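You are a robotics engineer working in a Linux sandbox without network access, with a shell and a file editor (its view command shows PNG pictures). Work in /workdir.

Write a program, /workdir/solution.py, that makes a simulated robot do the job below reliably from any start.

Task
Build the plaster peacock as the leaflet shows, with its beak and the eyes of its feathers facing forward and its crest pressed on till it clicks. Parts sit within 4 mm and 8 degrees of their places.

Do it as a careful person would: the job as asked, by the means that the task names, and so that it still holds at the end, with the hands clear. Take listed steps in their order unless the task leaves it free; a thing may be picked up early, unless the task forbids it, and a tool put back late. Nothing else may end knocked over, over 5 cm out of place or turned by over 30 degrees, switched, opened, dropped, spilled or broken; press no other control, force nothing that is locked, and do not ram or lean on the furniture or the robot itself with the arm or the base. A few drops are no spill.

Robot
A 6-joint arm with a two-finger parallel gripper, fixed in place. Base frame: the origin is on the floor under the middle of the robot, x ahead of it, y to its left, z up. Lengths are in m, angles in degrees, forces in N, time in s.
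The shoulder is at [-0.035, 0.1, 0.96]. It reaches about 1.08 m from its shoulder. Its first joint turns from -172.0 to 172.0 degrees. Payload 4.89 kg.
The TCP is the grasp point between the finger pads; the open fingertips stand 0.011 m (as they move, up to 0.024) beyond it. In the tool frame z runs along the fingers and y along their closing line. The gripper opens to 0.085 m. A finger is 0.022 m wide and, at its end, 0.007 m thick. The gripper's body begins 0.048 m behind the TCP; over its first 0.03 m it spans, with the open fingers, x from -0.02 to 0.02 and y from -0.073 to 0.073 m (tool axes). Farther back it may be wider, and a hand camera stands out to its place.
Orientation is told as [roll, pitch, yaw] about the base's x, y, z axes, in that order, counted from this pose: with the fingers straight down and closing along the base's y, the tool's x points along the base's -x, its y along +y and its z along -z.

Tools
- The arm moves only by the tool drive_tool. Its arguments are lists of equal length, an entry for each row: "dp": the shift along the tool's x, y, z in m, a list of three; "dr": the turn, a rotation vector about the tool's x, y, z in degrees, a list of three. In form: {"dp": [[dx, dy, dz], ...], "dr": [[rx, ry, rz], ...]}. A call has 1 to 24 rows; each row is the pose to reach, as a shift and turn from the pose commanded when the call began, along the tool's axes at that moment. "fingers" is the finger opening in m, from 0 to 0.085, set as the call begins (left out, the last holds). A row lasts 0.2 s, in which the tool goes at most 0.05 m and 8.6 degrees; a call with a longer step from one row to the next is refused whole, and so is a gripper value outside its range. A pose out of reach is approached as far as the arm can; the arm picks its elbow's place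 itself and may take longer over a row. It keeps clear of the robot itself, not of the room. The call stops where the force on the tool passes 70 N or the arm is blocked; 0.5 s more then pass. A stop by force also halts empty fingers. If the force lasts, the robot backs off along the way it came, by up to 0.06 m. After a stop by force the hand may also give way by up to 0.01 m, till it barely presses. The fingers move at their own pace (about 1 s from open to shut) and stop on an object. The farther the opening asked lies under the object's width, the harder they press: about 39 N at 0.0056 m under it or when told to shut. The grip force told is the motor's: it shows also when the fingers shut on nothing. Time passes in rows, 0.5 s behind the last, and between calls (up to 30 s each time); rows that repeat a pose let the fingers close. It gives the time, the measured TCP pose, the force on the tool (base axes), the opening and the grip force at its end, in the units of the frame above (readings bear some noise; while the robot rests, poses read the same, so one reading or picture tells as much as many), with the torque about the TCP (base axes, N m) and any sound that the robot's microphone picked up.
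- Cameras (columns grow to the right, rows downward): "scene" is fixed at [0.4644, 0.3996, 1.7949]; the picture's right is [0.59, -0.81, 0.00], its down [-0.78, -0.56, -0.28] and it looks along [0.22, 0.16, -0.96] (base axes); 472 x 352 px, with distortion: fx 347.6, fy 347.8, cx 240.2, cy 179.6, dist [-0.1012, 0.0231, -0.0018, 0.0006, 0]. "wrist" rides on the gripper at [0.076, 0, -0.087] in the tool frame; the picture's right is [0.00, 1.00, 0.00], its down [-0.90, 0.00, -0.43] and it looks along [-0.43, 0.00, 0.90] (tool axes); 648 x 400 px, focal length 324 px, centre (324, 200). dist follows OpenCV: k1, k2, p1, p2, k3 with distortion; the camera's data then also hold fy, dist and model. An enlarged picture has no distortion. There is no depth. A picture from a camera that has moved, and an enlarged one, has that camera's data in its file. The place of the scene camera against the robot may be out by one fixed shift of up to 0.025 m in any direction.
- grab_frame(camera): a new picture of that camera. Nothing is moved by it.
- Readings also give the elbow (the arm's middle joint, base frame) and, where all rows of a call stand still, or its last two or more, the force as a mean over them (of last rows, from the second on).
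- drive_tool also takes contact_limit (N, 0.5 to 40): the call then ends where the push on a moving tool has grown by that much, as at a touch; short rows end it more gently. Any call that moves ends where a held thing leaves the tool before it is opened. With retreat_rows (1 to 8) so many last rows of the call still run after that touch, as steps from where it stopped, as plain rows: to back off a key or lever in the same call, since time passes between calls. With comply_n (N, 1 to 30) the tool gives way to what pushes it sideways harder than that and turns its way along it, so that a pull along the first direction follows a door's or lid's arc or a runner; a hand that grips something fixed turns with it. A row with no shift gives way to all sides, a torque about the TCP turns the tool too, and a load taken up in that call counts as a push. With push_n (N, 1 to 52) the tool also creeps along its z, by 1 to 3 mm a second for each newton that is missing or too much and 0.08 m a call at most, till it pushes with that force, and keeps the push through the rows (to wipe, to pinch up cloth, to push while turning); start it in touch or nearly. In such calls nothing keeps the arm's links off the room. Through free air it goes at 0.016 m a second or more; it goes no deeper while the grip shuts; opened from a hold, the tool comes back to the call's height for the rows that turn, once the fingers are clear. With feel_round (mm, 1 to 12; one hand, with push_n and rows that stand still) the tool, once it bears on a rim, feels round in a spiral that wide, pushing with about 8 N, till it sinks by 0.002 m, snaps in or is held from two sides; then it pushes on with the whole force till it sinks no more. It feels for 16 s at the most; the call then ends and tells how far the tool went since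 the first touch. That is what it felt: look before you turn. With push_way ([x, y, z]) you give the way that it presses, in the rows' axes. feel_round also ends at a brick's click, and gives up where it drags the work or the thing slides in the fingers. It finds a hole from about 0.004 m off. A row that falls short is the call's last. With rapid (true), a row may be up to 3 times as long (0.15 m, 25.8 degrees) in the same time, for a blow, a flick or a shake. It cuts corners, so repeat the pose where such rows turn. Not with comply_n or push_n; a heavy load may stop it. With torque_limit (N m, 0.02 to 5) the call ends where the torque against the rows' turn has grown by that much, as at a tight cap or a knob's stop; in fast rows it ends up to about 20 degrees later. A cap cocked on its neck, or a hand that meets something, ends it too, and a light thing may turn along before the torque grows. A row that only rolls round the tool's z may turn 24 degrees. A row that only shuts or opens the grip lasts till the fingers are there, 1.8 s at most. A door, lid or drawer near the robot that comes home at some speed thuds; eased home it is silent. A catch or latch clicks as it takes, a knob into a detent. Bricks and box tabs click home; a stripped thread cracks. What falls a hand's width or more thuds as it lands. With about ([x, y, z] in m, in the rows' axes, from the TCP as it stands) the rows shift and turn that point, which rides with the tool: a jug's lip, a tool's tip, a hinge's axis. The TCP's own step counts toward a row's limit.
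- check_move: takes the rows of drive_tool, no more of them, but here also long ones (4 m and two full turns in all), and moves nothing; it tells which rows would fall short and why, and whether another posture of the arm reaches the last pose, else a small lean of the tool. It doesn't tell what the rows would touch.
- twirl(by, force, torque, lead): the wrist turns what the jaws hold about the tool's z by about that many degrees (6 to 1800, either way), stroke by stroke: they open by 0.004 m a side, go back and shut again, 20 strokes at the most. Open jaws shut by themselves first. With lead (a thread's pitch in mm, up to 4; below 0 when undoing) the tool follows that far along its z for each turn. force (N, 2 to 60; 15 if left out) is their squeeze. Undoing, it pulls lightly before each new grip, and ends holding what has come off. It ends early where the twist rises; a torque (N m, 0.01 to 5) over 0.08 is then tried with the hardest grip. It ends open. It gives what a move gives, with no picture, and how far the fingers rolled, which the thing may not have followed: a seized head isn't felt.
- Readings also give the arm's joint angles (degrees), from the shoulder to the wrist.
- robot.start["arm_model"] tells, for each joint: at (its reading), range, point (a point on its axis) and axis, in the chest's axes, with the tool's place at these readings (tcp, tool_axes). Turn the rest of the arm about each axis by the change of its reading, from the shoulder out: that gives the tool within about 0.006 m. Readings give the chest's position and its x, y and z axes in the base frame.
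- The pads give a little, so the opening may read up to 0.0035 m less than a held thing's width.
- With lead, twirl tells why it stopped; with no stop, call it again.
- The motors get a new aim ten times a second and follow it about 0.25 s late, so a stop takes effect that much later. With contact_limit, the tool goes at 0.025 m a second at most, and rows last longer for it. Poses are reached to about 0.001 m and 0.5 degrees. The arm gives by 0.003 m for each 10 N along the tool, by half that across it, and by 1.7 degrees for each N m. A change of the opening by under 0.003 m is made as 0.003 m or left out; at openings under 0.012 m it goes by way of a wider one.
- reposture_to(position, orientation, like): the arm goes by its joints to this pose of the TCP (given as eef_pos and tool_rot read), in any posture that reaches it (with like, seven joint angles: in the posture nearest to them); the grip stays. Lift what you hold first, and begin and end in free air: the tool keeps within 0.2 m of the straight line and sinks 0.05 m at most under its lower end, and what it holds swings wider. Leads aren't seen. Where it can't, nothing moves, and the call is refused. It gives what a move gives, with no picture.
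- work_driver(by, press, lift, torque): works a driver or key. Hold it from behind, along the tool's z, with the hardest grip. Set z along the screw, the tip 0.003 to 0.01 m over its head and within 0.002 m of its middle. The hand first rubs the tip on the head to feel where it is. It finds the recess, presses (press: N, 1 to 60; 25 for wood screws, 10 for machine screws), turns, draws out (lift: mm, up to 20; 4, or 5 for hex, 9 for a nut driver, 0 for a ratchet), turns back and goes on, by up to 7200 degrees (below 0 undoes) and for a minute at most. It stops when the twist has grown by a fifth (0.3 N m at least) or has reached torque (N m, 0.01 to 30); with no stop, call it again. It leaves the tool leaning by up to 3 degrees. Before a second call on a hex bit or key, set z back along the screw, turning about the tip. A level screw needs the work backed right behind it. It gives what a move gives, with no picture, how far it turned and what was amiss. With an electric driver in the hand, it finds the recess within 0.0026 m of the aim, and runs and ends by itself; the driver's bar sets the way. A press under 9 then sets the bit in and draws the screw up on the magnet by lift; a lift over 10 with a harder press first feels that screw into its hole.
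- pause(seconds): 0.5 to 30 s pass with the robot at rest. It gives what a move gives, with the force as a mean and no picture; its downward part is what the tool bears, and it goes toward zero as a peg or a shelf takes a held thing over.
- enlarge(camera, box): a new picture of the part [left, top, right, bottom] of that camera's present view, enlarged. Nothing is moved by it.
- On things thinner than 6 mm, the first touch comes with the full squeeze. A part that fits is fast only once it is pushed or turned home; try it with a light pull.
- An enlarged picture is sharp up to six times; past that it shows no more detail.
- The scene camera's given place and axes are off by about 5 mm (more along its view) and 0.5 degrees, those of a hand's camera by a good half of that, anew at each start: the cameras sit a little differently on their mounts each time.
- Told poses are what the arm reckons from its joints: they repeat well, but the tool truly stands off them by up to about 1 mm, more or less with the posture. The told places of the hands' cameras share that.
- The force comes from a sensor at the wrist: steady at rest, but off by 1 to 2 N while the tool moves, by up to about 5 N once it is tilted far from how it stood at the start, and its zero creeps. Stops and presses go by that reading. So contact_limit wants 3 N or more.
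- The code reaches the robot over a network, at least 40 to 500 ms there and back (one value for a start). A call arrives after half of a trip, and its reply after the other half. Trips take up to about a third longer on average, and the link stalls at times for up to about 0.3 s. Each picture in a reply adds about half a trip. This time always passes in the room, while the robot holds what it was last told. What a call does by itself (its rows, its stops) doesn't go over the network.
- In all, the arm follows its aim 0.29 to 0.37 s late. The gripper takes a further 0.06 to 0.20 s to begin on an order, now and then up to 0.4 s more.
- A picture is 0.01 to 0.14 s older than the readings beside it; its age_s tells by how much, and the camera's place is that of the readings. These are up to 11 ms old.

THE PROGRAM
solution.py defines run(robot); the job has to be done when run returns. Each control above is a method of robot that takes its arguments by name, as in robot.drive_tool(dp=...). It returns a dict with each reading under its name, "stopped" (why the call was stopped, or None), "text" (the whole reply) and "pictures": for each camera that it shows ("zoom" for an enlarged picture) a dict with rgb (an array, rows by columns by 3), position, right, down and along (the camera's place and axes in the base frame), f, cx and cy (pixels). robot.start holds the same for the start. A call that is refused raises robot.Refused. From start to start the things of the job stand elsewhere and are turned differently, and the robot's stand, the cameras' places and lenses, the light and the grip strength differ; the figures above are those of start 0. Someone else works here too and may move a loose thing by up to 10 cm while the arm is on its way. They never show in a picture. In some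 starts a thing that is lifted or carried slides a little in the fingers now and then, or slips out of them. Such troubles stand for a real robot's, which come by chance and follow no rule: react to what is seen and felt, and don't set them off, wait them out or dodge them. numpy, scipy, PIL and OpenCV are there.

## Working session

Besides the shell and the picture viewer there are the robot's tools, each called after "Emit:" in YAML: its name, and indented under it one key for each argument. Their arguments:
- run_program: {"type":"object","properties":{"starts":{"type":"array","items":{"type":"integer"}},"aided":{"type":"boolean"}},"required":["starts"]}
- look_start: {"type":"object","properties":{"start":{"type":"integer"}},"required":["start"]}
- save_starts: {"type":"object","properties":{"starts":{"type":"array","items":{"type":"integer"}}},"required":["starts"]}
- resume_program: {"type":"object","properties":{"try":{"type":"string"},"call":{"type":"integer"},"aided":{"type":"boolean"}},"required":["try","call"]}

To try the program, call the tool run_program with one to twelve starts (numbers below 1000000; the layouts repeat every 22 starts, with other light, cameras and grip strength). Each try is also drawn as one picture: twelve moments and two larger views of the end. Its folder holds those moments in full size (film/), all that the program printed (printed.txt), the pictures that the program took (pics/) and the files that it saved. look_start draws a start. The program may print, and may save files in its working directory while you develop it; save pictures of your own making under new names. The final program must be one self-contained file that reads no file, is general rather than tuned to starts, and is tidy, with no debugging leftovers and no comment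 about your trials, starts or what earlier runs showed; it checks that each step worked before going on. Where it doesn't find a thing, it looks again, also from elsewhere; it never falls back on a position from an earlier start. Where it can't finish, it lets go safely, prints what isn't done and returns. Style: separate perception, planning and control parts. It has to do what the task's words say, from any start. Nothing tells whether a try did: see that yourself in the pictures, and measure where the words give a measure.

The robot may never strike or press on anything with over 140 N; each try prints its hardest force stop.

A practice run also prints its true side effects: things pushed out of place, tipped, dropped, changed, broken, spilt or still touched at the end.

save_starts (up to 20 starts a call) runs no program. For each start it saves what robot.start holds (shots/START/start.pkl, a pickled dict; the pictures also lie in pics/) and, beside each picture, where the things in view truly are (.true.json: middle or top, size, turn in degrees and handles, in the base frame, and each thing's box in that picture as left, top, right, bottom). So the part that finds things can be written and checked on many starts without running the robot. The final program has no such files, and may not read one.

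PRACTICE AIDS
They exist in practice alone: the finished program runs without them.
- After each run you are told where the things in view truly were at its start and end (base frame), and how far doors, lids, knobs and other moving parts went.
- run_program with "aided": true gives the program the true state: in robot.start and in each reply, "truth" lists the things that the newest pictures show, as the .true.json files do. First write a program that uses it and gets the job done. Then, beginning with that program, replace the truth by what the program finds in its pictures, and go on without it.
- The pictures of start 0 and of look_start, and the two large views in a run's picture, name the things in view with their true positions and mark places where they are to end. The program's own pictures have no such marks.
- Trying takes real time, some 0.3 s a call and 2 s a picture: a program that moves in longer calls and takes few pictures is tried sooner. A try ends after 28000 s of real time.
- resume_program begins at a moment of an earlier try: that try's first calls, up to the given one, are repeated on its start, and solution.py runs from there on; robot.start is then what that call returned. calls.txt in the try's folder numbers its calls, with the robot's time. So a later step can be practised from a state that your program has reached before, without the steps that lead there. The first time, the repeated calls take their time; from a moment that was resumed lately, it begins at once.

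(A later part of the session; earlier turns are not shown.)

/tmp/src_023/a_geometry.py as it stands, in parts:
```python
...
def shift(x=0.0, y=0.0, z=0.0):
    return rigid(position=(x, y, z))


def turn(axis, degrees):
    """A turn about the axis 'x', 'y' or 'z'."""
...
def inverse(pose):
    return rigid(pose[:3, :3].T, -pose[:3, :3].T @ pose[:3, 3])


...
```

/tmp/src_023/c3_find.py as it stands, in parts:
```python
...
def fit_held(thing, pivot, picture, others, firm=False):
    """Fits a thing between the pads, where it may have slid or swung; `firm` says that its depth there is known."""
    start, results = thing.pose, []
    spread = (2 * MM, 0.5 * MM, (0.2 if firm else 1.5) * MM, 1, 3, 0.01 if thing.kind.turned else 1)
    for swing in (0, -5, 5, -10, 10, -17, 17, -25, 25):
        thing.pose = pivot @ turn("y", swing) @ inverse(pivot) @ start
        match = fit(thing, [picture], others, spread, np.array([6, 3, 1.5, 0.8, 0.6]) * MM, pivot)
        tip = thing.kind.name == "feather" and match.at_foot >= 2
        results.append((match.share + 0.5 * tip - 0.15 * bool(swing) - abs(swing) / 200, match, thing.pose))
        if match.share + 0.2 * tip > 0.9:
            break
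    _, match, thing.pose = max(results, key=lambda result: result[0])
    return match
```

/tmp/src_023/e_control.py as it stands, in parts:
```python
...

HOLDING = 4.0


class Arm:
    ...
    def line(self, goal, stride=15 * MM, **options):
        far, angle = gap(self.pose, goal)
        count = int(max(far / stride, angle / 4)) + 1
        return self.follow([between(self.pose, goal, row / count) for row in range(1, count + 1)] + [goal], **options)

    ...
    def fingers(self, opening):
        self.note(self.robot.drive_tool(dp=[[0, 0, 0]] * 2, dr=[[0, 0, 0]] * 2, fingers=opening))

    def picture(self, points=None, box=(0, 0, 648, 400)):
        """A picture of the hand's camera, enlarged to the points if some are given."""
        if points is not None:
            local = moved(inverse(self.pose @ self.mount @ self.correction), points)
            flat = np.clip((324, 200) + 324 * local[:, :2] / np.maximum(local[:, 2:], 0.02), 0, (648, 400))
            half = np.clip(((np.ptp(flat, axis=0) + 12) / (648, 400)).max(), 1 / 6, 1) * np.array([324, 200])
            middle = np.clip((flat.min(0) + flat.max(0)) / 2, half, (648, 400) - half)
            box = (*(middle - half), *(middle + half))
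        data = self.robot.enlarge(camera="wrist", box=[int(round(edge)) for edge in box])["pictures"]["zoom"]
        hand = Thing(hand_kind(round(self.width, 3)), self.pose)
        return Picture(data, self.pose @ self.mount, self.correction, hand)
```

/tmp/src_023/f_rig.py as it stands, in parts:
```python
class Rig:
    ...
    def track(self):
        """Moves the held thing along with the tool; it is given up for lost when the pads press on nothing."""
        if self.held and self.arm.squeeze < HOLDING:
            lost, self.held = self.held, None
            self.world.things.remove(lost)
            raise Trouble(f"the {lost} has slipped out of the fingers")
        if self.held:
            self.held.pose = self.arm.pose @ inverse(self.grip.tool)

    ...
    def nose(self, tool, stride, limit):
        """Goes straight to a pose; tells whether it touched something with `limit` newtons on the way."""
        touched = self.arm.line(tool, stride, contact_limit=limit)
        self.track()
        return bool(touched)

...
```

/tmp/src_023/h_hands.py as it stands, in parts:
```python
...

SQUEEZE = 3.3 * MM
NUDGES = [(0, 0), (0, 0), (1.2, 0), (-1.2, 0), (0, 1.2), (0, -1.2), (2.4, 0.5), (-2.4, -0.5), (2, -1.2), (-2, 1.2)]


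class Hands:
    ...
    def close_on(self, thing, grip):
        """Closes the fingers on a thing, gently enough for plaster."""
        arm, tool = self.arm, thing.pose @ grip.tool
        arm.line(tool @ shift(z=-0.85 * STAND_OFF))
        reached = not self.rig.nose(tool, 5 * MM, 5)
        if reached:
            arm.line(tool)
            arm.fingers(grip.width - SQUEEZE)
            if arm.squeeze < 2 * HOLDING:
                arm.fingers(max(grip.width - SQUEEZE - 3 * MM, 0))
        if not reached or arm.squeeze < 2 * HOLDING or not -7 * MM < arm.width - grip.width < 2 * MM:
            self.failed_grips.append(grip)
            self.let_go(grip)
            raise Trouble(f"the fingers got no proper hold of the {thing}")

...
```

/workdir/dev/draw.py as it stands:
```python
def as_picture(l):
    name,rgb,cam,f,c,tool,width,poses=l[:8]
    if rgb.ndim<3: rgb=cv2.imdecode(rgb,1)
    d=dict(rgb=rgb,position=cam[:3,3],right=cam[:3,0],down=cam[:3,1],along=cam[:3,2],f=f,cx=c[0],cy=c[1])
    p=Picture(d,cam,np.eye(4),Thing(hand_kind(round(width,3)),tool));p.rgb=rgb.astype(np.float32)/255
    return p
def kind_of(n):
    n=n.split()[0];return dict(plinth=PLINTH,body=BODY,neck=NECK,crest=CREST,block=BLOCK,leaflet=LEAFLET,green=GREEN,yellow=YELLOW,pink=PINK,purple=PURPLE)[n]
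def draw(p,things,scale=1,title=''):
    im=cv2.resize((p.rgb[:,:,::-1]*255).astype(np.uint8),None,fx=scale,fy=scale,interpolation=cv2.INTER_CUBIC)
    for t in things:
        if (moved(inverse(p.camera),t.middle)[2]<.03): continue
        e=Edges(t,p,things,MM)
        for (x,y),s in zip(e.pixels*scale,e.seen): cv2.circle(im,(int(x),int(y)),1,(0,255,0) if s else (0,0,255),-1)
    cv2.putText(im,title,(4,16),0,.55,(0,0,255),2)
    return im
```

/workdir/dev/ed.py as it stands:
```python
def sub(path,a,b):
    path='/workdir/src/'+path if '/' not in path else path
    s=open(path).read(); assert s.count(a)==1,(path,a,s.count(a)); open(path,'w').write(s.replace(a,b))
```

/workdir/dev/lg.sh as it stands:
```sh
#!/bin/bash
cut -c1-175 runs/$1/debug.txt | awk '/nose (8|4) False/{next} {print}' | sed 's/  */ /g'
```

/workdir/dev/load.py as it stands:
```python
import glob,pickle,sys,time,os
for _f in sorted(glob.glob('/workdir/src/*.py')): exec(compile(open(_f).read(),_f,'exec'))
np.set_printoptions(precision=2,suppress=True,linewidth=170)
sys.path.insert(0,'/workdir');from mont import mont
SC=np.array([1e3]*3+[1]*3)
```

Emit:
resume_program:
  try: "022_start110"
  call: 60

```text
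start 110: the program ran to its end; ended at 164 s after 29 calls; force stops 0; side effects: none; picture: runs/029_start110/film.png
truly, at the start (base frame, m): peacock plinth middle [0.581, 0.662, 0.788], turned -147.0 degrees; peacock body middle [0.485, 0.512, 0.761], turned -152.0 degrees; peacock neck middle [0.914, 0.383, 0.784], turned -160.0 degrees; green tail feather middle [0.363, 0.737, 0.81], turned -51.0 degrees; yellow tail feather middle [0.701, 0.405, 0.81], turned -47.0 degrees; pink tail feather middle [0.287, 0.83, 0.81], turned -51.0 degrees; purple tail feather middle [0.742, 0.361, 0.81], turned -47.0 degrees; pink tail feather middle [0.661, 0.449, 0.81], turned -47.0 degrees; yellow tail feather middle [0.401, 0.691, 0.81], turned -51.0 degrees; green tail feather middle [0.325, 0.784, 0.81], turned -51.0 degrees; peacock crest middle [0.749, 0.622, 0.749], turned 162.0 degrees
truly, at the end (base frame, m): peacock plinth middle [0.55, 0.633, 0.788], turned -39.0 degrees; peacock body middle [0.485, 0.512, 0.761], turned -152.0 degrees; peacock neck middle [0.914, 0.383, 0.784], turned -160.0 degrees; green tail feather middle [0.364, 0.738, 0.81], turned -51.0 degrees; yellow tail feather middle [0.701, 0.405, 0.81], turned -47.0 degrees; pink tail feather middle [0.287, 0.83, 0.81], turned -51.0 degrees; purple tail feather middle [0.742, 0.361, 0.81], turned -47.0 degrees; pink tail feather middle [0.661, 0.449, 0.81], turned -47.0 degrees; yellow tail feather middle [0.401, 0.691, 0.81], turned -51.0 degrees; green tail feather middle [0.325, 0.784, 0.81], turned -51.0 degrees; peacock crest middle [0.749, 0.622, 0.749], turned 162.0 degrees; drying block middle [0.344, 0.76, 0.755], turned -51.0 degrees
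7.2:8.0/3N/1.5s
6.8:8.0/18N/1.7s
6.4:8.0/20N/1.6s
6.1:8.0/19N/1.9s
5.7:8.0/20N/1.9s
5.4:8.0/19N/1.7s
7.2:8.0/0N/1.5s 4.1:8.0/20N/2.0s
6.8:8.0/19N/1.5s 3.7:8.0/19N/1.1s
9:8.0/0N/1.5s 5.9:8.0/19N/1.8s
8:8.0/0N/1.5s 4.9:8.0/19N/1.8s
13:13.1/0N/1.5s 6.5:8.0/19N/1.7s
6.4:8.0/20N/1.7s
```

```bash
cd /workdir && cat > solution.py <<'EOF'
def run(robot):
    t=[robot.start['clock']]
    def still(f):
        r=robot.drive_tool(dp=[[0,0,0]]*2,dr=[[0,0,0]]*2,fingers=f/1000);dt=r['clock']-t[0];t[0]=r['clock']
        return f"{f}:{r['gripper_width']*1e3:.1f}/{r['finger_force']:.0f}N/{dt:.1f}s"+(' HEARD' if 'heard' in r['text'] else '')
    for seq in ((7.2,4.0),(7.2,4.0),(7.2,4.0),(7.5,4.0),(7.0,3.5),(7.2,3),(7.2,2),(3,),(2,),(7.2,0),(0,),(0,)):
        print(*[still(f) for f in seq]);still(30)
EOF
```

```text
(no output)
```

Emit:
resume_program:
  try: "022_start118"
  call: 43

```text
start 118: the program ran to its end; ended at 135 s after 32 calls; force stops 0; side effects: none; picture: runs/030_start118/film.png
truly, at the start (base frame, m): peacock plinth middle [0.569, 0.575, 0.788], turned -54.0 degrees; peacock body middle [0.467, 0.479, 0.761], turned -139.0 degrees; peacock neck middle [0.801, 0.482, 0.749], turned 149.0 degrees; green tail feather middle [0.389, 0.739, 0.81], turned -50.0 degrees; yellow tail feather middle [0.788, 0.374, 0.81], turned -38.0 degrees; pink tail feather middle [0.312, 0.83, 0.81], turned -50.0 degrees; purple tail feather middle [0.836, 0.337, 0.81], turned -38.0 degrees; pink tail feather middle [0.741, 0.411, 0.81], turned -38.0 degrees; yellow tail feather middle [0.428, 0.693, 0.81], turned -50.0 degrees; green tail feather middle [0.351, 0.784, 0.81], turned -50.0 degrees; peacock crest middle [0.741, 0.266, 0.749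], turned -104.0 degrees; drying block middle [0.37, 0.762, 0.755], turned -50.0 degrees
truly, at the end (base frame, m): peacock plinth middle [0.569, 0.575, 0.788], turned -54.0 degrees; peacock body middle [0.467, 0.479, 0.761], turned -139.0 degrees; peacock neck middle [0.801, 0.482, 0.749], turned 149.0 degrees; green tail feather middle [0.389, 0.738, 0.81], turned -50.0 degrees; yellow tail feather middle [0.788, 0.374, 0.81], turned -38.0 degrees; purple tail feather middle [0.836, 0.337, 0.81], turned -38.0 degrees; pink tail feather middle [0.741, 0.411, 0.81], turned -38.0 degrees; yellow tail feather middle [0.428, 0.693, 0.81], turned -50.0 degrees; green tail feather middle [0.351, 0.784, 0.81], turned -50.0 degrees; peacock crest middle [0.741, 0.266, 0.749], turned -104.0 degrees; drying block middle [0.37, 0.762, 0.755], turned -50.0 degrees; leaflet middle [0.829, 0.664, 0.873], turned -48.0 degrees
7.2:8.0/1N/1.6s 4.0:8.0/30N/1.5s
7.2:8.0/1N/1.6s 4.0:8.0/29N/1.5s
7.2:8.0/1N/1.5s 4.0:8.0/30N/1.3s
7.5:8.0/1N/1.7s 4.0:8.0/30N/1.3s
7.0:8.0/1N/1.5s 3.5:8.0/32N/1.6s
7.2:8.0/1N/1.6s 3:8.0/30N/1.5s
7.2:8.0/0N/1.6s 2:8.0/26N/2.2s
3:8.0/31N/1.7s
2:8.0/37N/2.4s
7.2:8.0/2N/1.6s 0:8.0/43N/1.5s
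0:8.0/43N/2.0s
0:8.0/43N/1.7s
```

Emit:
resume_program:
  try: "023_start150"
  call: 83

```text
start 150: the program ran to its end; ended at 256 s after 32 calls; force stops 0; side effects: none; picture: runs/031_start150/film.png
truly, at the start (base frame, m): peacock plinth middle [0.564, 0.685, 0.788], turned -44.0 degrees; peacock body middle [0.378, 0.625, 0.761], turned 76.0 degrees; peacock neck middle [0.497, 0.538, 0.784], turned -110.0 degrees; green tail feather middle [0.332, 0.794, 0.81], turned -44.0 degrees; yellow tail feather middle [0.802, 0.537, 0.81], turned -14.0 degrees; pink tail feather middle [0.246, 0.878, 0.81], turned -44.0 degrees; purple tail feather middle [0.86, 0.522, 0.81], turned -14.0 degrees; pink tail feather middle [0.743, 0.552, 0.81], turned -14.0 degrees; yellow tail feather middle [0.375, 0.752, 0.81], turned -44.0 degrees; green tail feather middle [0.289, 0.836, 0.81], turned -44.0 degrees; peacock crest middle [0.588, 0.416, 0.749], turned -18.0 degrees; drying block middle [0.31, 0.815, 0.755], turned -44.0 degrees
truly, at the end (base frame, m): peacock plinth middle [0.492, 0.64, 0.788], turned 175.0 degrees; peacock body middle [0.706, 0.406, 0.762], turned 0.0 degrees; peacock neck middle [0.497, 0.538, 0.784], turned -110.0 degrees; green tail feather middle [0.335, 0.797, 0.81], turned -44.0 degrees; yellow tail feather middle [0.802, 0.537, 0.81], turned -14.0 degrees; purple tail feather middle [0.86, 0.522, 0.81], turned -14.0 degrees; pink tail feather middle [0.743, 0.552, 0.81], turned -14.0 degrees; yellow tail feather middle [0.375, 0.752, 0.81], turned -44.0 degrees; green tail feather middle [0.289, 0.836, 0.81], turned -44.0 degrees; peacock crest middle [0.588, 0.416, 0.749], turned -18.0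 degrees; drying block middle [0.31, 0.815, 0.755], turned -44.0 degrees; leaflet middle [0.722, 0.956, 0.873], turned -55.0 degrees
7.2:8.0/1N/1.6s 4.0:8.0/22N/1.5s
7.2:8.0/0N/1.7s 4.0:8.0/7N/6.0s
7.2:8.0/2N/1.6s 4.0:8.0/22N/1.5s
7.5:8.0/0N/1.6s 4.0:8.0/7N/6.1s
7.0:8.0/1N/1.9s 3.5:8.0/22N/1.4s
7.2:8.0/0N/1.6s 3:8.0/11N/1.9s
7.2:8.0/2N/1.8s 2:8.0/3N/6.1s
3:8.0/8N/6.1s
2:8.0/9N/6.1s
7.2:8.0/2N/1.7s 0:8.0/21N/1.6s
0:8.0/22N/1.8s
0:8.0/22N/1.6s
```

```bash
cd /workdir && python - <<'EOF'
exec(open('/workdir/dev/ed.py').read())
sub('h_hands.py','''        """Closes the fingers on a thing, gently enough for plaster."""
        arm, tool = self.arm, thing.pose @ grip.tool
        arm.line(tool @ shift(z=-0.85 * STAND_OFF))
        reached = not self.rig.nose(tool, 5 * MM, 5)
        if reached:
            arm.line(tool)
            arm.fingers(grip.width - SQUEEZE)
            if arm.squeeze < 2 * HOLDING:
                arm.fingers(max(grip.width - SQUEEZE - 3 * MM, 0))
        if not reached or arm.squeeze < 2 * HOLDING or not -7 * MM < arm.width - grip.width < 2 * MM:
''','''        arm, tool = self.arm, thing.pose @ grip.tool
        arm.line(tool @ shift(z=-0.85 * STAND_OFF))
        reached = not self.rig.nose(tool, 5 * MM, 5)
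        if reached:
            arm.line(tool)
            arm.pinch(grip.width)
        if not reached or arm.squeeze < FIRM or not -7 * MM < arm.width - grip.width < 2 * MM:
''')
sub('h_hands.py','''SQUEEZE = 3.3 * MM
''','')
sub('e_control.py','''HOLDING = 4.0
''','''SQUEEZE = 3.3 * MM
HOLDING, FIRM = 4.0, 12.0
''')
sub('e_control.py','''    def picture(self''','''    def pinch(self, width):
        """Grips gently enough for plaster; the fingers are told to shut only where they are too weak for that."""
        for opening in (width - SQUEEZE, width - 2 * SQUEEZE):
            self.fingers(opening)
            if self.squeeze > FIRM:
                return
        if self.width > opening + SQUEEZE:
            self.fingers(width + 3 * SQUEEZE)
            self.fingers(0.0)

    def picture(self''')
sub('f_rig.py','''        if self.held and self.arm.squeeze < HOLDING:''','''        if self.held and (self.arm.squeeze < HOLDING or self.arm.width < 3 * MM):''')
EOF
cat dev/holds.py; python dev/show2.py 023_start139:35,38,39,44,46,64
```

```text
# extracts holds (grip + pictures + true poses) from aided runs into /tmp/holds/RUN.pkl
exec(open('/workdir/dev/load.py').read());exec(open('/workdir/dev/draw.py').read())
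import re
os.makedirs('holds',exist_ok=True)
def true_pose(kind,tool,g,T):
    c=[x for x in T if kind.name in x['name'] and (kind.name!='feather' or kind.paint in x['name'])]
    start=tool@inverse(g.tool)
    if not c: return None
    x=min(c,key=lambda x:np.linalg.norm(x['centre']-moved(start,kind.centre)))
    piv=tool@g.touch;rest=inverse(piv)@start
    def pose(v): return piv@twist([v[0]*MM,v[1]*MM,v[2]*MM,v[3],v[4],0])@rest
    def res(v):
        p=pose(v);z=moved(p,kind.corners)[:,2]
        return np.r_[(moved(p,kind.centre)-x['centre']+(0,0,-.0005))/(.5*MM),(lean(p[:3,2])-x['tilt'])/.4,(np.array([z.min(),z.max()])-x["foot_top_z"]-.0005)/(1.5*MM),v/[4,1,4,.7,15]]
    best=min((least_squares(res,[0,0,0,0,s]) for s in(-6,-1,1,6)),key=lambda r:r.cost)
    return pose(best.x),best.x
for run in sys.argv[1:]:
    log=pickle.load(open(f'runs/{run}/log.pkl','rb'));TR=pickle.load(open(f'runs/{run}/truth.pkl','rb'));H=[];prev=''
    for l in open(f'runs/{run}/debug.txt'):
        m=re.search(r'close_on (.*) cost .* tool \[(.*)\]',l)
        if m:
            k=kind_of(m[1]);tool=twist(np.array(m[2].split(),float)/SC)@turn('x',180)
            gi=min(range(len(grips_of(k))),key=lambda i:(lambda a,b:a*1e3+b)(*gap(grips_of(k)[i].tool,tool)));H.append((m[1],gi,[]))
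        m=re.search(r'#\[(\d+)\] fit_held',l)
        if m:
            i=int(m[1]);g=grips_of(k)[gi];tp=true_pose(k,log[i][5],g,TR[i] or [])
            if tp: H[-1][2].append((i,log[i],tp[0],'nose 5 True' in prev,tp[1]))
        prev=l
    H=[h for h in H if h[2]];pickle.dump(H,open(f'holds/{run}.pkl','wb'))
    for n,gi,P in H:
        g=grips_of(kind_of(n))[gi]
        print(run[4:],n[:6],'ang %.0f spot %.0f'%(lean(-g.tool[:3,2]),g.touch[2,3]*1e3),' '.join('%d%s(%.0f %.0f %.0f)'%(p[0],'!'*p[3],p[4][0],p[4][2],p[4][4]) for p in P))
```

View /workdir/m0.png

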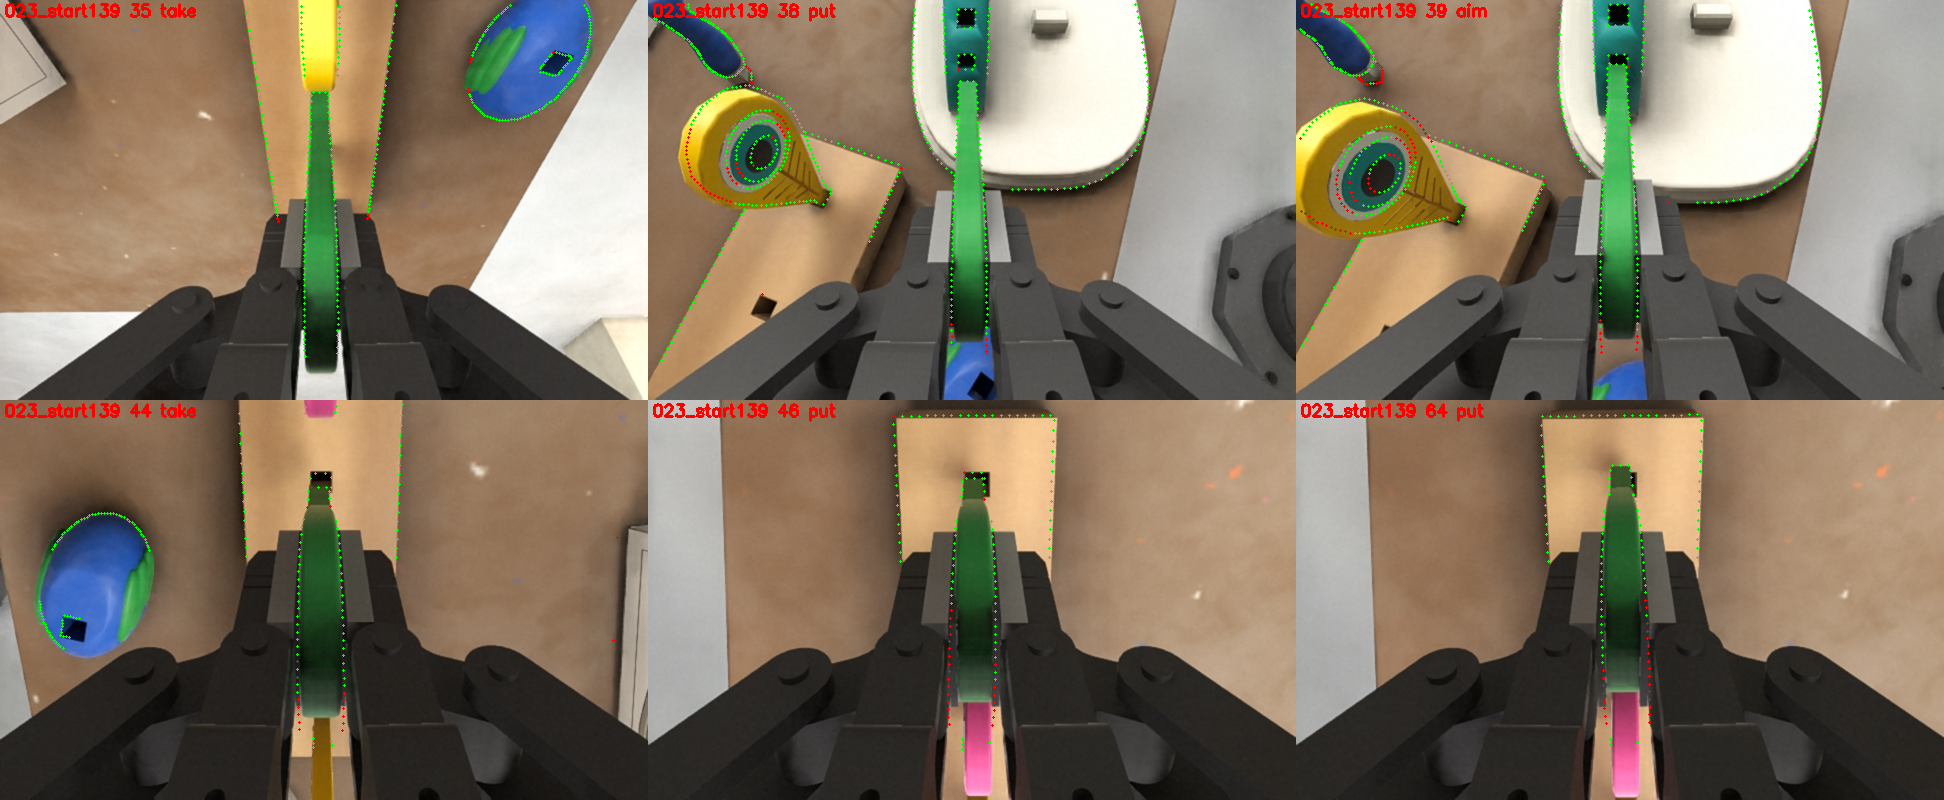

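```bash
cd /workdir && sed -i 's#v/\[4,1,4,.7,15\]#v/[6,1,8,.7,15]#' dev/holds.py && python dev/holds.py 023_start139 023_start140 023_start134 023_start141 | cut -c1-200
```

```text
start139 body ang 0 spot 10 26(0 0 0) 28(0 0 0)
start139 green  ang 20 spot 0 35(-2 -0 0) 38(-1 8 -4) 39(-1 8 -5) 40(-1 8 -5)
start139 green  ang 10 spot 0 44(-1 8 -1) 46(-1 13 -2) 64(-3 15 4) 83(-3 15 4) 103(-3 16 4) 122(-2 15 4) 124(-3 15 5)
start140 green  ang 40 spot 12 24(1 -2 0) 26(3 -1 -3) 27(3 -1 -3)
start140 green  ang 0 spot 0 31(-1 -1 -0) 33(-1 -1 0) 34(0 -0 -1)
start140 green  ang 30 spot 0 38(-0 0 -0) 40(1 0 0) 41(0 1 0)
start140 yellow ang 0 spot 0 45(-1 -1 -0) 47(1 -1 -0) 48(-0 -1 -1)
start140 yellow ang 20 spot 12 52(-2 -1 -0) 54(-1 -1 -0) 55(-1 -1 0)
start140 pink f ang 0 spot 0 59(-1 -1 0) 61(-1 -2 0) 62(-1 -1 0)
start140 pink f ang 0 spot 0 66(-0 -1 0) 68(-0 -0 1) 69(0 -0 -0)
start140 purple ang 10 spot 12 73(1 -2 0) 75(1 -2 -0) 76(1 -2 -0)
start140 body ang 20 spot 10 80(-1 -1 0) 82(-1 1 -1) 83(-1 1 1) 84(-1 -0 1)
start140 neck ang 90 spot 20 90(-0 -0 -0) 92(0 0 0)
start140 neck ang 50 spot 20 95(1 1 -1) 97(-1 1 -1)
start140 neck ang 80 spot 20 102(-2 0 -0) 104(-2 1 -0)
start140 neck ang 50 spot 20 107(1 -0 -0) 109(-1 0 -1)
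start140 neck ang 0 spot 4 112(1 -1 -0) 114(0 -1 0) 115(0 -1 -0)
start140 crest ang 0 spot 17 120(-1 -1 -1) 122(-0 -1 -1) 123(-1 -1 1)
start134 green  ang 30 spot 0 32(-1 -0 0) 34(-0 -1 0) 35(-1 -1 0)
start134 green  ang 20 spot 12 39(-1 -1 -0) 41(-0 -1 -0) 42(-0 -1 -1)
start134 green  ang 0 spot 12 46(-3 -1 -0) 48(-1 -1 -3) 49(-1 -1 -4)
start134 green  ang 0 spot 12 88(2 1 11) 90(4 -0 7) 91(4 -0 5)
start134 green  ang 40 spot 12 95(2 -1 10) 97(11 -8 -10) 98(11 -8 -10)
start134 yellow ang 10 spot 0 102(-2 -1 -0) 104(-0 -1 0) 105(-0 -0 0)
start134 yellow ang 0 spot 0 109(-0 -1 -1) 112(-0 -1 -0) 113(-0 -1 0)
start134 yellow ang 20 spot 12 118(0 -2 0) 120(1 -2 0) 121(0 -1 -0)
start134 pink f ang 0 spot 0 125(-0 -0 0) 127(-0 -1 0) 128(-0 -0 -0)
start134 pink f ang 30 spot 0 132(-1 -0 0) 134(-0 -0 -0) 135(-0 -0 0)
start134 pink f ang 0 spot 0 141(-1 -0 0) 143(-1 -0 -0) 144(-1 -1 0)
start134 purple ang 10 spot 12 148(0 -1 -0) 150(0 -1 -0) 151(0 -1 -0)
start134 body ang 20 spot 10 155(-1 0 1) 157(-1 -0 1) 158(-1 0 1)
start134 neck ang 0 spot 4 163(-0 -0 0) 165(1 -1 -0) 166(0 -0 -0)
start134 crest ang 0 spot 17 170(-1 -0 -1) 172(-1 -1 -0) 173(-1 -1 1)
start141 green  ang 10 spot 0 54(-0 1 1) 56(1 1 0) 57(1 1 -0)
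start141 green  ang 0 spot 0 61(-1 0 -0) 63(0 0 -1) 64(0 1 0)
start141 green  ang 40 spot 0 68(-2 2 0) 71(-2 1 0) 72(-3 1 0)
start141 yellow ang 0 spot 0 76(-1 0 -0) 78(0 0 0) 79(-0 -0 -0)
start141 yellow ang 10 spot 0 83(-0 1 0) 85(0 1 -2) 86(-1 1 -0)
start141 yellow ang 10 spot 12 90(-0 0 0) 92(-1 -0 0) 93(-1 0 -0)
start141 pink f ang 0 spot 0 97(-1 -1 0) 99(-0 -0 0) 100(-1 0 0)
start141 pink f ang 0 spot 12 104(-0 0 -0) 106(-0 0 -0) 107(0 0 -1)
start141 purple ang 10 spot 12 111(0 0 0) 113(0 0 -0) 114(-0 -0 -0)
start141 body ang 30 spot 10 118(-1 2 -0) 120(-1 2 -1) 137(-0 1 0)
```

```bash
cd /workdir && python - <<'EOF'
exec(open('/workdir/dev/ed.py').read())
sub('c3_find.py','''    for swing in (0, -5, 5, -10, 10, -17, 17, -25, 25):
        thing.pose = pivot @ turn("y", swing) @ inverse(pivot) @ start
        match = fit(thing, [picture], others, spread, np.array([6, 3, 1.5, 0.8, 0.6]) * MM, pivot)
        tip = thing.kind.name == "feather" and match.at_foot >= 2
        results.append((match.share + 0.5 * tip - 0.15 * bool(swing) - abs(swing) / 200, match, thing.pose))
''','''    guesses = itertools.product((0,) if firm else (0, 6, 12, 18), (0, -5, 5, -10, 10, -17, 17, -25, 25))
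    for doubt, slide, swing in sorted((slide / 150 + abs(swing) / 100, slide, swing) for slide, swing in guesses):
        thing.pose = pivot @ turn("y", swing) @ shift(z=slide * MM) @ inverse(pivot) @ start
        match = fit(thing, [picture], others, spread, np.array([6, 3, 1.5, 0.8, 0.6]) * MM, pivot)
        tip = thing.kind.name == "feather" and match.at_foot >= 2
        results.append((match.share + 0.5 * tip - 0.1 * bool(doubt) - doubt, match, thing.pose))
''')
EOF
time python dev/t20.py
```

```text
feather 102 mean [ 0.27 -0.41  0.11  0.01 -0.01 -0.16  0.9 ] sd [2.34 0.58 1.86 0.23 1.62 0.87 0.07] |x|>2: 13 |x|>3: 6 minshare 0.64
body 8 mean [ 0.68 -1.55  0.62 -0.51 -0.91  0.37  0.86] sd [0.55 0.77 0.65 0.95 0.89 0.56 0.04] |x|>2: 0 |x|>3: 0 minshare 0.80
neck 6 mean [ 0.14 -0.52  1.67  0.69 -0.15  1.07  0.79] sd [0.82 0.59 0.49 0.35 0.55 1.51 0.08] |x|>2: 0 |x|>3: 0 minshare 0.61
crest 6 mean [ 0.19 -0.13  0.17  1.13 -0.27 -0.02  0.77] sd [0.35 0.38 0.89 2.32 0.23 0.03 0.1 ] |x|>2: 0 |x|>3: 0 minshare 0.64
start3 pink f 10/0 61(-0.3 3.4 -0) 63(-1.9 7.6 -1) 64(-2.2 7.5 -0)
start110 purple 10/12 72(-1.7 2.6 1) 74(-2.4 2.7 1) 75(-3.6 2.8 1)
start118 green  20/12 24(-0.6 -0.1 -0) 27(1.6 0.2 -2) 28(-2.6 0.2 2)
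start118 green  30/0 32(3.2 -2.5 0) 34(3.0 -2.3 0) 35(3.3 -1.7 0)
start118 green  0/12 39(1.4 -1.7 -0) 41(0.4 -1.5 0) 42(-0.1 -1.0 0) 43!(0.1 0.0 -0) 62(-1.1 -0.3 1) 63(0.3 0.3 0) 64!(7.7 0.3 -5) 84(-0.4 -0.5 -1) 85(-0.4 -0.3 -0) 86!(-1.3 0.0 -0) 107(0.2 0.1 -1) 108(0.1 -0.4 -1) 109!(-0.4 0.0 -1) 128(-0.4 0.4 -1) 129(-0.3 0.8 -0) 130!(-0.4 -0.0 -1)
start118 green  40/12 136(-14.1 -1.9 7) 138(-3.4 -3.5 -2) 140(-2.9 -3.3 -3) 141(-3.0 -3.8 -3) 142!(-0.2 -0.4 -4)
start124 yellow 10/0 89(0.7 -0.9 1) 91(0.9 -1.2 1) 92(-2.3 -1.6 2)
start124 purple 20/0 130(0.6 -0.8 1) 133(2.0 -1.2 0) 134(1.4 -1.3 1) 135!(1.1 -0.0 1) 148(1.1 -0.3 1) 149(1.8 0.3 0) 150!(0.9 -0.0 1) 163(2.2 -0.1 0) 164(1.2 0.5 1) 165!(1.3 -0.0 1) 178(1.9 0.7 0) 179(2.3 0.5 0) 180!(2.1 -0.0 -0) 182(0.6 -0.1 1) 183(0.3 -0.2 1)
start134 green  0/12 46(-0.8 -0.6 -1) 48(-3.4 -0.6 2) 49(-3.9 -0.6 2)
start134 green  0/12 88(26.7 -1.5 -15) 90(21.4 -3.8 -10) 91(18.8 -4.2 -9)
start139 green  20/0 35(-5.8 -0.8 5) 38(2.9 7.1 0) 39(3.1 7.0 0) 40(2.9 7.1 0)
real	1m59.402s
user	3m54.863s
sys	0m0.708s
```

```bash
cd /workdir && dev/lg.sh 023_start134 | grep -v '#\[[0-9]*, ' | sed -n 18,85p
```

```text
 217 c83 nose 5 True off [-0.3 -0. 0.4 -0. -0. 0. ] F [-2.1 0. -0.1] sq 32
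 220 c84 nose 7 False off [-0.3 0.3 0.2 0.1 0.2 -0. ] F [-3.2 -0.8 5.1] sq 32
 226 c87 #[36] fit_seated green feather 1.00/83 [ 0. -0.1 0.2 -0.1 0. 0.5] TRUE [-2.5 0.8 0.2] tilt 63/59.9
 227 c87 TAKE green feather 1 [336.2 908.5 809.8]
 235 c91 #[37] on_table block 0.97/119 [ 0.5 0.2 -0. -0. -0. 0. ] TRUE [-1. 0.2 0.3] tilt 0/0.0
 236 c92 #[38] fit_seated green feather 0.96/75 [ 0. -0.4 0. -0.1 -0. 0. ] TRUE [-0.5 0.9 0.3] tilt 0/0.1
 244 c96 close_on green feather cost 0.22 tool [ 4.1 -0.3 105.3 -0. 20. 0. ] w 8.2/8.7 sq 31
 250 c98 #[39] fit_held green feather 0.89/83 [-0.8 -0.4 0.1 0. 0.4 -0.1] TRUE [0.1 0.3 0.3] tilt 0/0.4
 250 c98 PUT green feather 1
 267 c102 #[41] fit_held green feather 0.98/82 [ 0. -0.1 -0. 0. -0. 0.3] TRUE [0.3 0.5 0.2] tilt 0/0.4
 267 c102 #[40] on_table block 0.94/131 [-0.8 0. -0. -0. -0.1 -0.1] TRUE [0.2 1.3 0.2] tilt 0/0.1
 272 c104 #[42] fit_held green feather 0.98/81 [ 0.2 0. -0. 0. -0.1 0.1] TRUE [-0.3 0.4 0.9] tilt 1/0.3
 272 c104 #[42] on_table block 0.92/51 [-0.4 -0.2 -0. 0. -0. 0.4] TRUE [0.6 1.5 0.2] tilt 0/0.0
 284 c106 nose 5 True off [-0.6 -0.3 0.2 -0.2 0.2 0. ] F [ 0.3 -0.1 0.5] sq 30
 288 c107 nose 7 False off [-0.6 -0.3 0.1 -0.2 0.2 0. ] F [0.9 0.1 5.3] sq 30
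 294 c110 #[43] fit_seated green feather 0.97/61 [-0. 0.7 0.1 6.4 0.2 0.3] TRUE [-0.2 0.2 0.6] tilt 7/6.4
 294 c110 TAKE green feather 1 [707.7 569.1 809.4]
 307 c115 #[44] on_table block 0.51/127 [ 0.6 2.2 0. -0.1 -0. -0.5] TRUE [ 0. -0.7 0.2] tilt 0/0.1
 309 c116 #[45] fit_seated green feather 0.94/49 [0. 0.5 0.2 6.5 0. 0.4] TRUE [ 3.1 -0. 0.5] tilt 7/6.5
 317 c120 close_on green feather cost 0.10 tool [ 0. -0.3 106. -0. 0. -180. ] w 8.2/8.7 sq 30
 323 c122 #[46] fit_held green feather 0.84/57 [ 3.2 -0.4 0.1 -0.2 -1.6 0.1] TRUE [ 2.2 -0.3 0. ] tilt 7/6.9
 323 c122 PUT green feather 1
 341 c126 #[48] fit_held green feather 0.75/57 [-0. 0.1 -0. 0. 0. 0.4] TRUE [1.5 0.6 0.2] tilt 2/0.3
 341 c126 #[47] on_table block 0.94/127 [ 0.4 -1.3 -0. 0. 0. -0.1] TRUE [-0.4 0.6 0.3] tilt 0/0.0
 346 c128 #[49] fit_held green feather 0.82/57 [ 0.1 0. 0. 0. -0.1 -0.1] TRUE [1.7 0.4 0.2] tilt 2/0.2
 346 c128 #[49] on_table block 0.92/49 [-0.1 -0.5 -0.1 0. -0.2 0.6] TRUE [-0.2 1.2 0.3] tilt 0/0.2
 355 c130 nose 5 True off [ 0.2 -0.1 0.6 -0.1 0.2 -0.1] F [ 0.8 -0.3 1.4] sq 30
 359 c131 nose 7 False off [ 0.1 0.3 0.5 -0.1 0.1 -0.1] F [ 0.1 -0.7 7.7] sq 30
 365 c134 #[50] fit_seated green feather 0.27/49 [ 0. 0.4 0.5 0.1 -0. 0.6] TRUE [10.9 -0.2 -0. ] tilt 11/0.0
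 365 c134 TROUBLE the green feather is not where it was
 365 c134 STOCK
 419 c159 missing [] blocks 2 corr [ 0.7 0.6 -6.6 -0.4 -0.1 0.3]
 419 c159 TAKE green feather 1 [710.8 562.5 809.9]
 430 c163 #[68] on_table block 0.42/134 [-0.2 2.2 0.1 -0.1 -0.1 -0.6] TRUE [-0.3 -0.9 0.1] tilt 0/0.2
 430 c163 TROUBLE the block is not where it was
 430 c163 STOCK
 488 c189 missing [] blocks 2 corr [ 0.7 0.6 -6.6 -0.4 -0.1 0.3]
 488 c189 TAKE green feather 1 [711.4 562.1 809.9]
 498 c193 #[86] on_table block 0.51/135 [-0.9 2.5 -0. -0.1 -0.1 -0. ] TRUE [-0.2 -1.4 0.2] tilt 0/0.1
 499 c194 #[87] fit_seated green feather 0.61/49 [-0.1 1.5 0. 0.7 0. 1.9] TRUE [-7.6 -0.1 0.4] tilt 11/0.8
 507 c198 close_on green feather cost 0.10 tool [ 0. -0.3 106. -0. 0. -180. ] w 8.2/8.7 sq 30
 514 c200 #[88] fit_held green feather 0.68/41 [ 3.6 -3.6 0.5 -1.5 -2.2 -3.2] TRUE [-9.7 1.6 -0.3] tilt 11/2.7
 514 c200 PUT green feather 1
 531 c204 #[90] fit_held green feather 0.62/45 [ 0. 0.2 0.1 0.4 -0.4 -1.6] TRUE [-9.1 1.9 0. ] tilt 9/0.6
 531 c204 #[89] on_table block 0.91/135 [-0. -2. -0. 0.1 -0.1 -0.1] TRUE [-0.5 -0.3 0.2] tilt 0/0.1
 536 c206 #[91] fit_held green feather 0.70/44 [-0.5 0. 0. 0.1 0.1 -0.5] TRUE [-8.2 1.7 -0.4] tilt 8/0.3
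 536 c206 #[91] on_table block 0.91/43 [-0.2 -0.2 -0.1 0. -0.2 0.8] TRUE [-0.3 -0. 0.3] tilt 0/0.2
 547 c208 nose 5 True off [ 1.2 -0.8 0.8 -0.3 -0.3 0. ] F [ 0.8 -1.2 1.1] sq 30
 551 c209 nose 7 True off [ 1.1 -1. 0.8 -0.4 -0.4 0. ] F [ 0.9 -0.5 1.2] sq 29
 556 c212 #[92] fit_seated green feather 0.53/49 [-0. 0.4 0.8 -0.1 -0. 2.2] TRUE [-8.4 1.2 -0.2] tilt 10/0.3
 556 c212 TAKE green feather 1 [710.3 562.9 810.2]
 562 c215 #[93] on_table block 0.98/129 [ 0.3 -1. -0.2 -0. 0. -0.1] TRUE [-0.7 0.9 0.4] tilt 0/0.0
 564 c216 #[94] fit_seated green feather 0.84/89 [-0.1 1.9 0.8 1. 0. 3.5] TRUE [-7.5 1.5 -0.4] tilt 10/1.0
 572 c220 close_on green feather cost 0.57 tool [ -7.7 -0.3 103.2 61.6 0. -169.1] w 8.2/8.7 sq 30
 577 c222 #[95] fit_held green feather 0.91/86 [ 2.2 0.2 0.3 0.1 -1.1 0.7] TRUE [-9. 0.2 -0.6] tilt 10/1.6
 577 c222 PUT green feather 1
 592 c226 #[97] fit_held green feather 0.93/86 [ 0.1 -0.2 0. -0.1 -0.1 -0. ] TRUE [-8.4 0.3 -0.4] tilt 51/59.9
 592 c226 #[96] on_table plinth 0.57/113 [-0.6 0.1 -0.1 -0.1 0. 0.2] TRUE [0.6 0.3 0.3] tilt 0/0.1
 598 c228 #[98] fit_held green feather 0.94/86 [-0.2 0. -0. -0. 0.1 0.1] TRUE [-8.6 -0.6 -1. ] tilt 51/60.2
 598 c228 #[98] on_table plinth 0.54/93 [ 0.1 0.1 -0.2 -0.1 0.1 0.1] TRUE [0.5 0.1 0.4] tilt 0/0.1
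 606 c230 nose 5 True off [ 0.4 -0.6 13.5 -0.3 -0.1 0.1] F [0.5 0.1 1.6] sq 30
 611 c231 nose 7 True off [ 0. 0.3 12.4 -0.1 -0. 0.2] F [-0. 0.8 -1.1] sq 29
 618 c234 #[99] fit_seated green feather 0.97/94 [-0. 0.6 12.3 -0.2 0. 0.4] TRUE [ 3.6 0. -4.9] tilt 65/60.1
 618 c234 TAKE yellow feather 2 [748.9 448.6 809.6]
 627 c238 #[100] on_table block 1.00/77 [-0.1 0.4 0. -0. 0. -0. ] TRUE [-0.6 0.5 0.2] tilt 0/0.0
 628 c239 #[101] fit_seated yellow feather 0.98/60 [-0. 0. -0. -0.1 0. 0.1] TRUE [-0.9 1. 0.2] tilt 0/0.1
 636 c243 close_on yellow feather cost 0.03 tool [ 0. -0.3 94. -0. 10. 0. ] w 8.2/8.7 sq 30
 644 c245 #[102] fit_held yellow feather 0.98/88 [-1.6 -0.4 0.1 0. 0.8 -0.1] TRUE [-0.9 0.7 0.5] tilt 0/0.7
```

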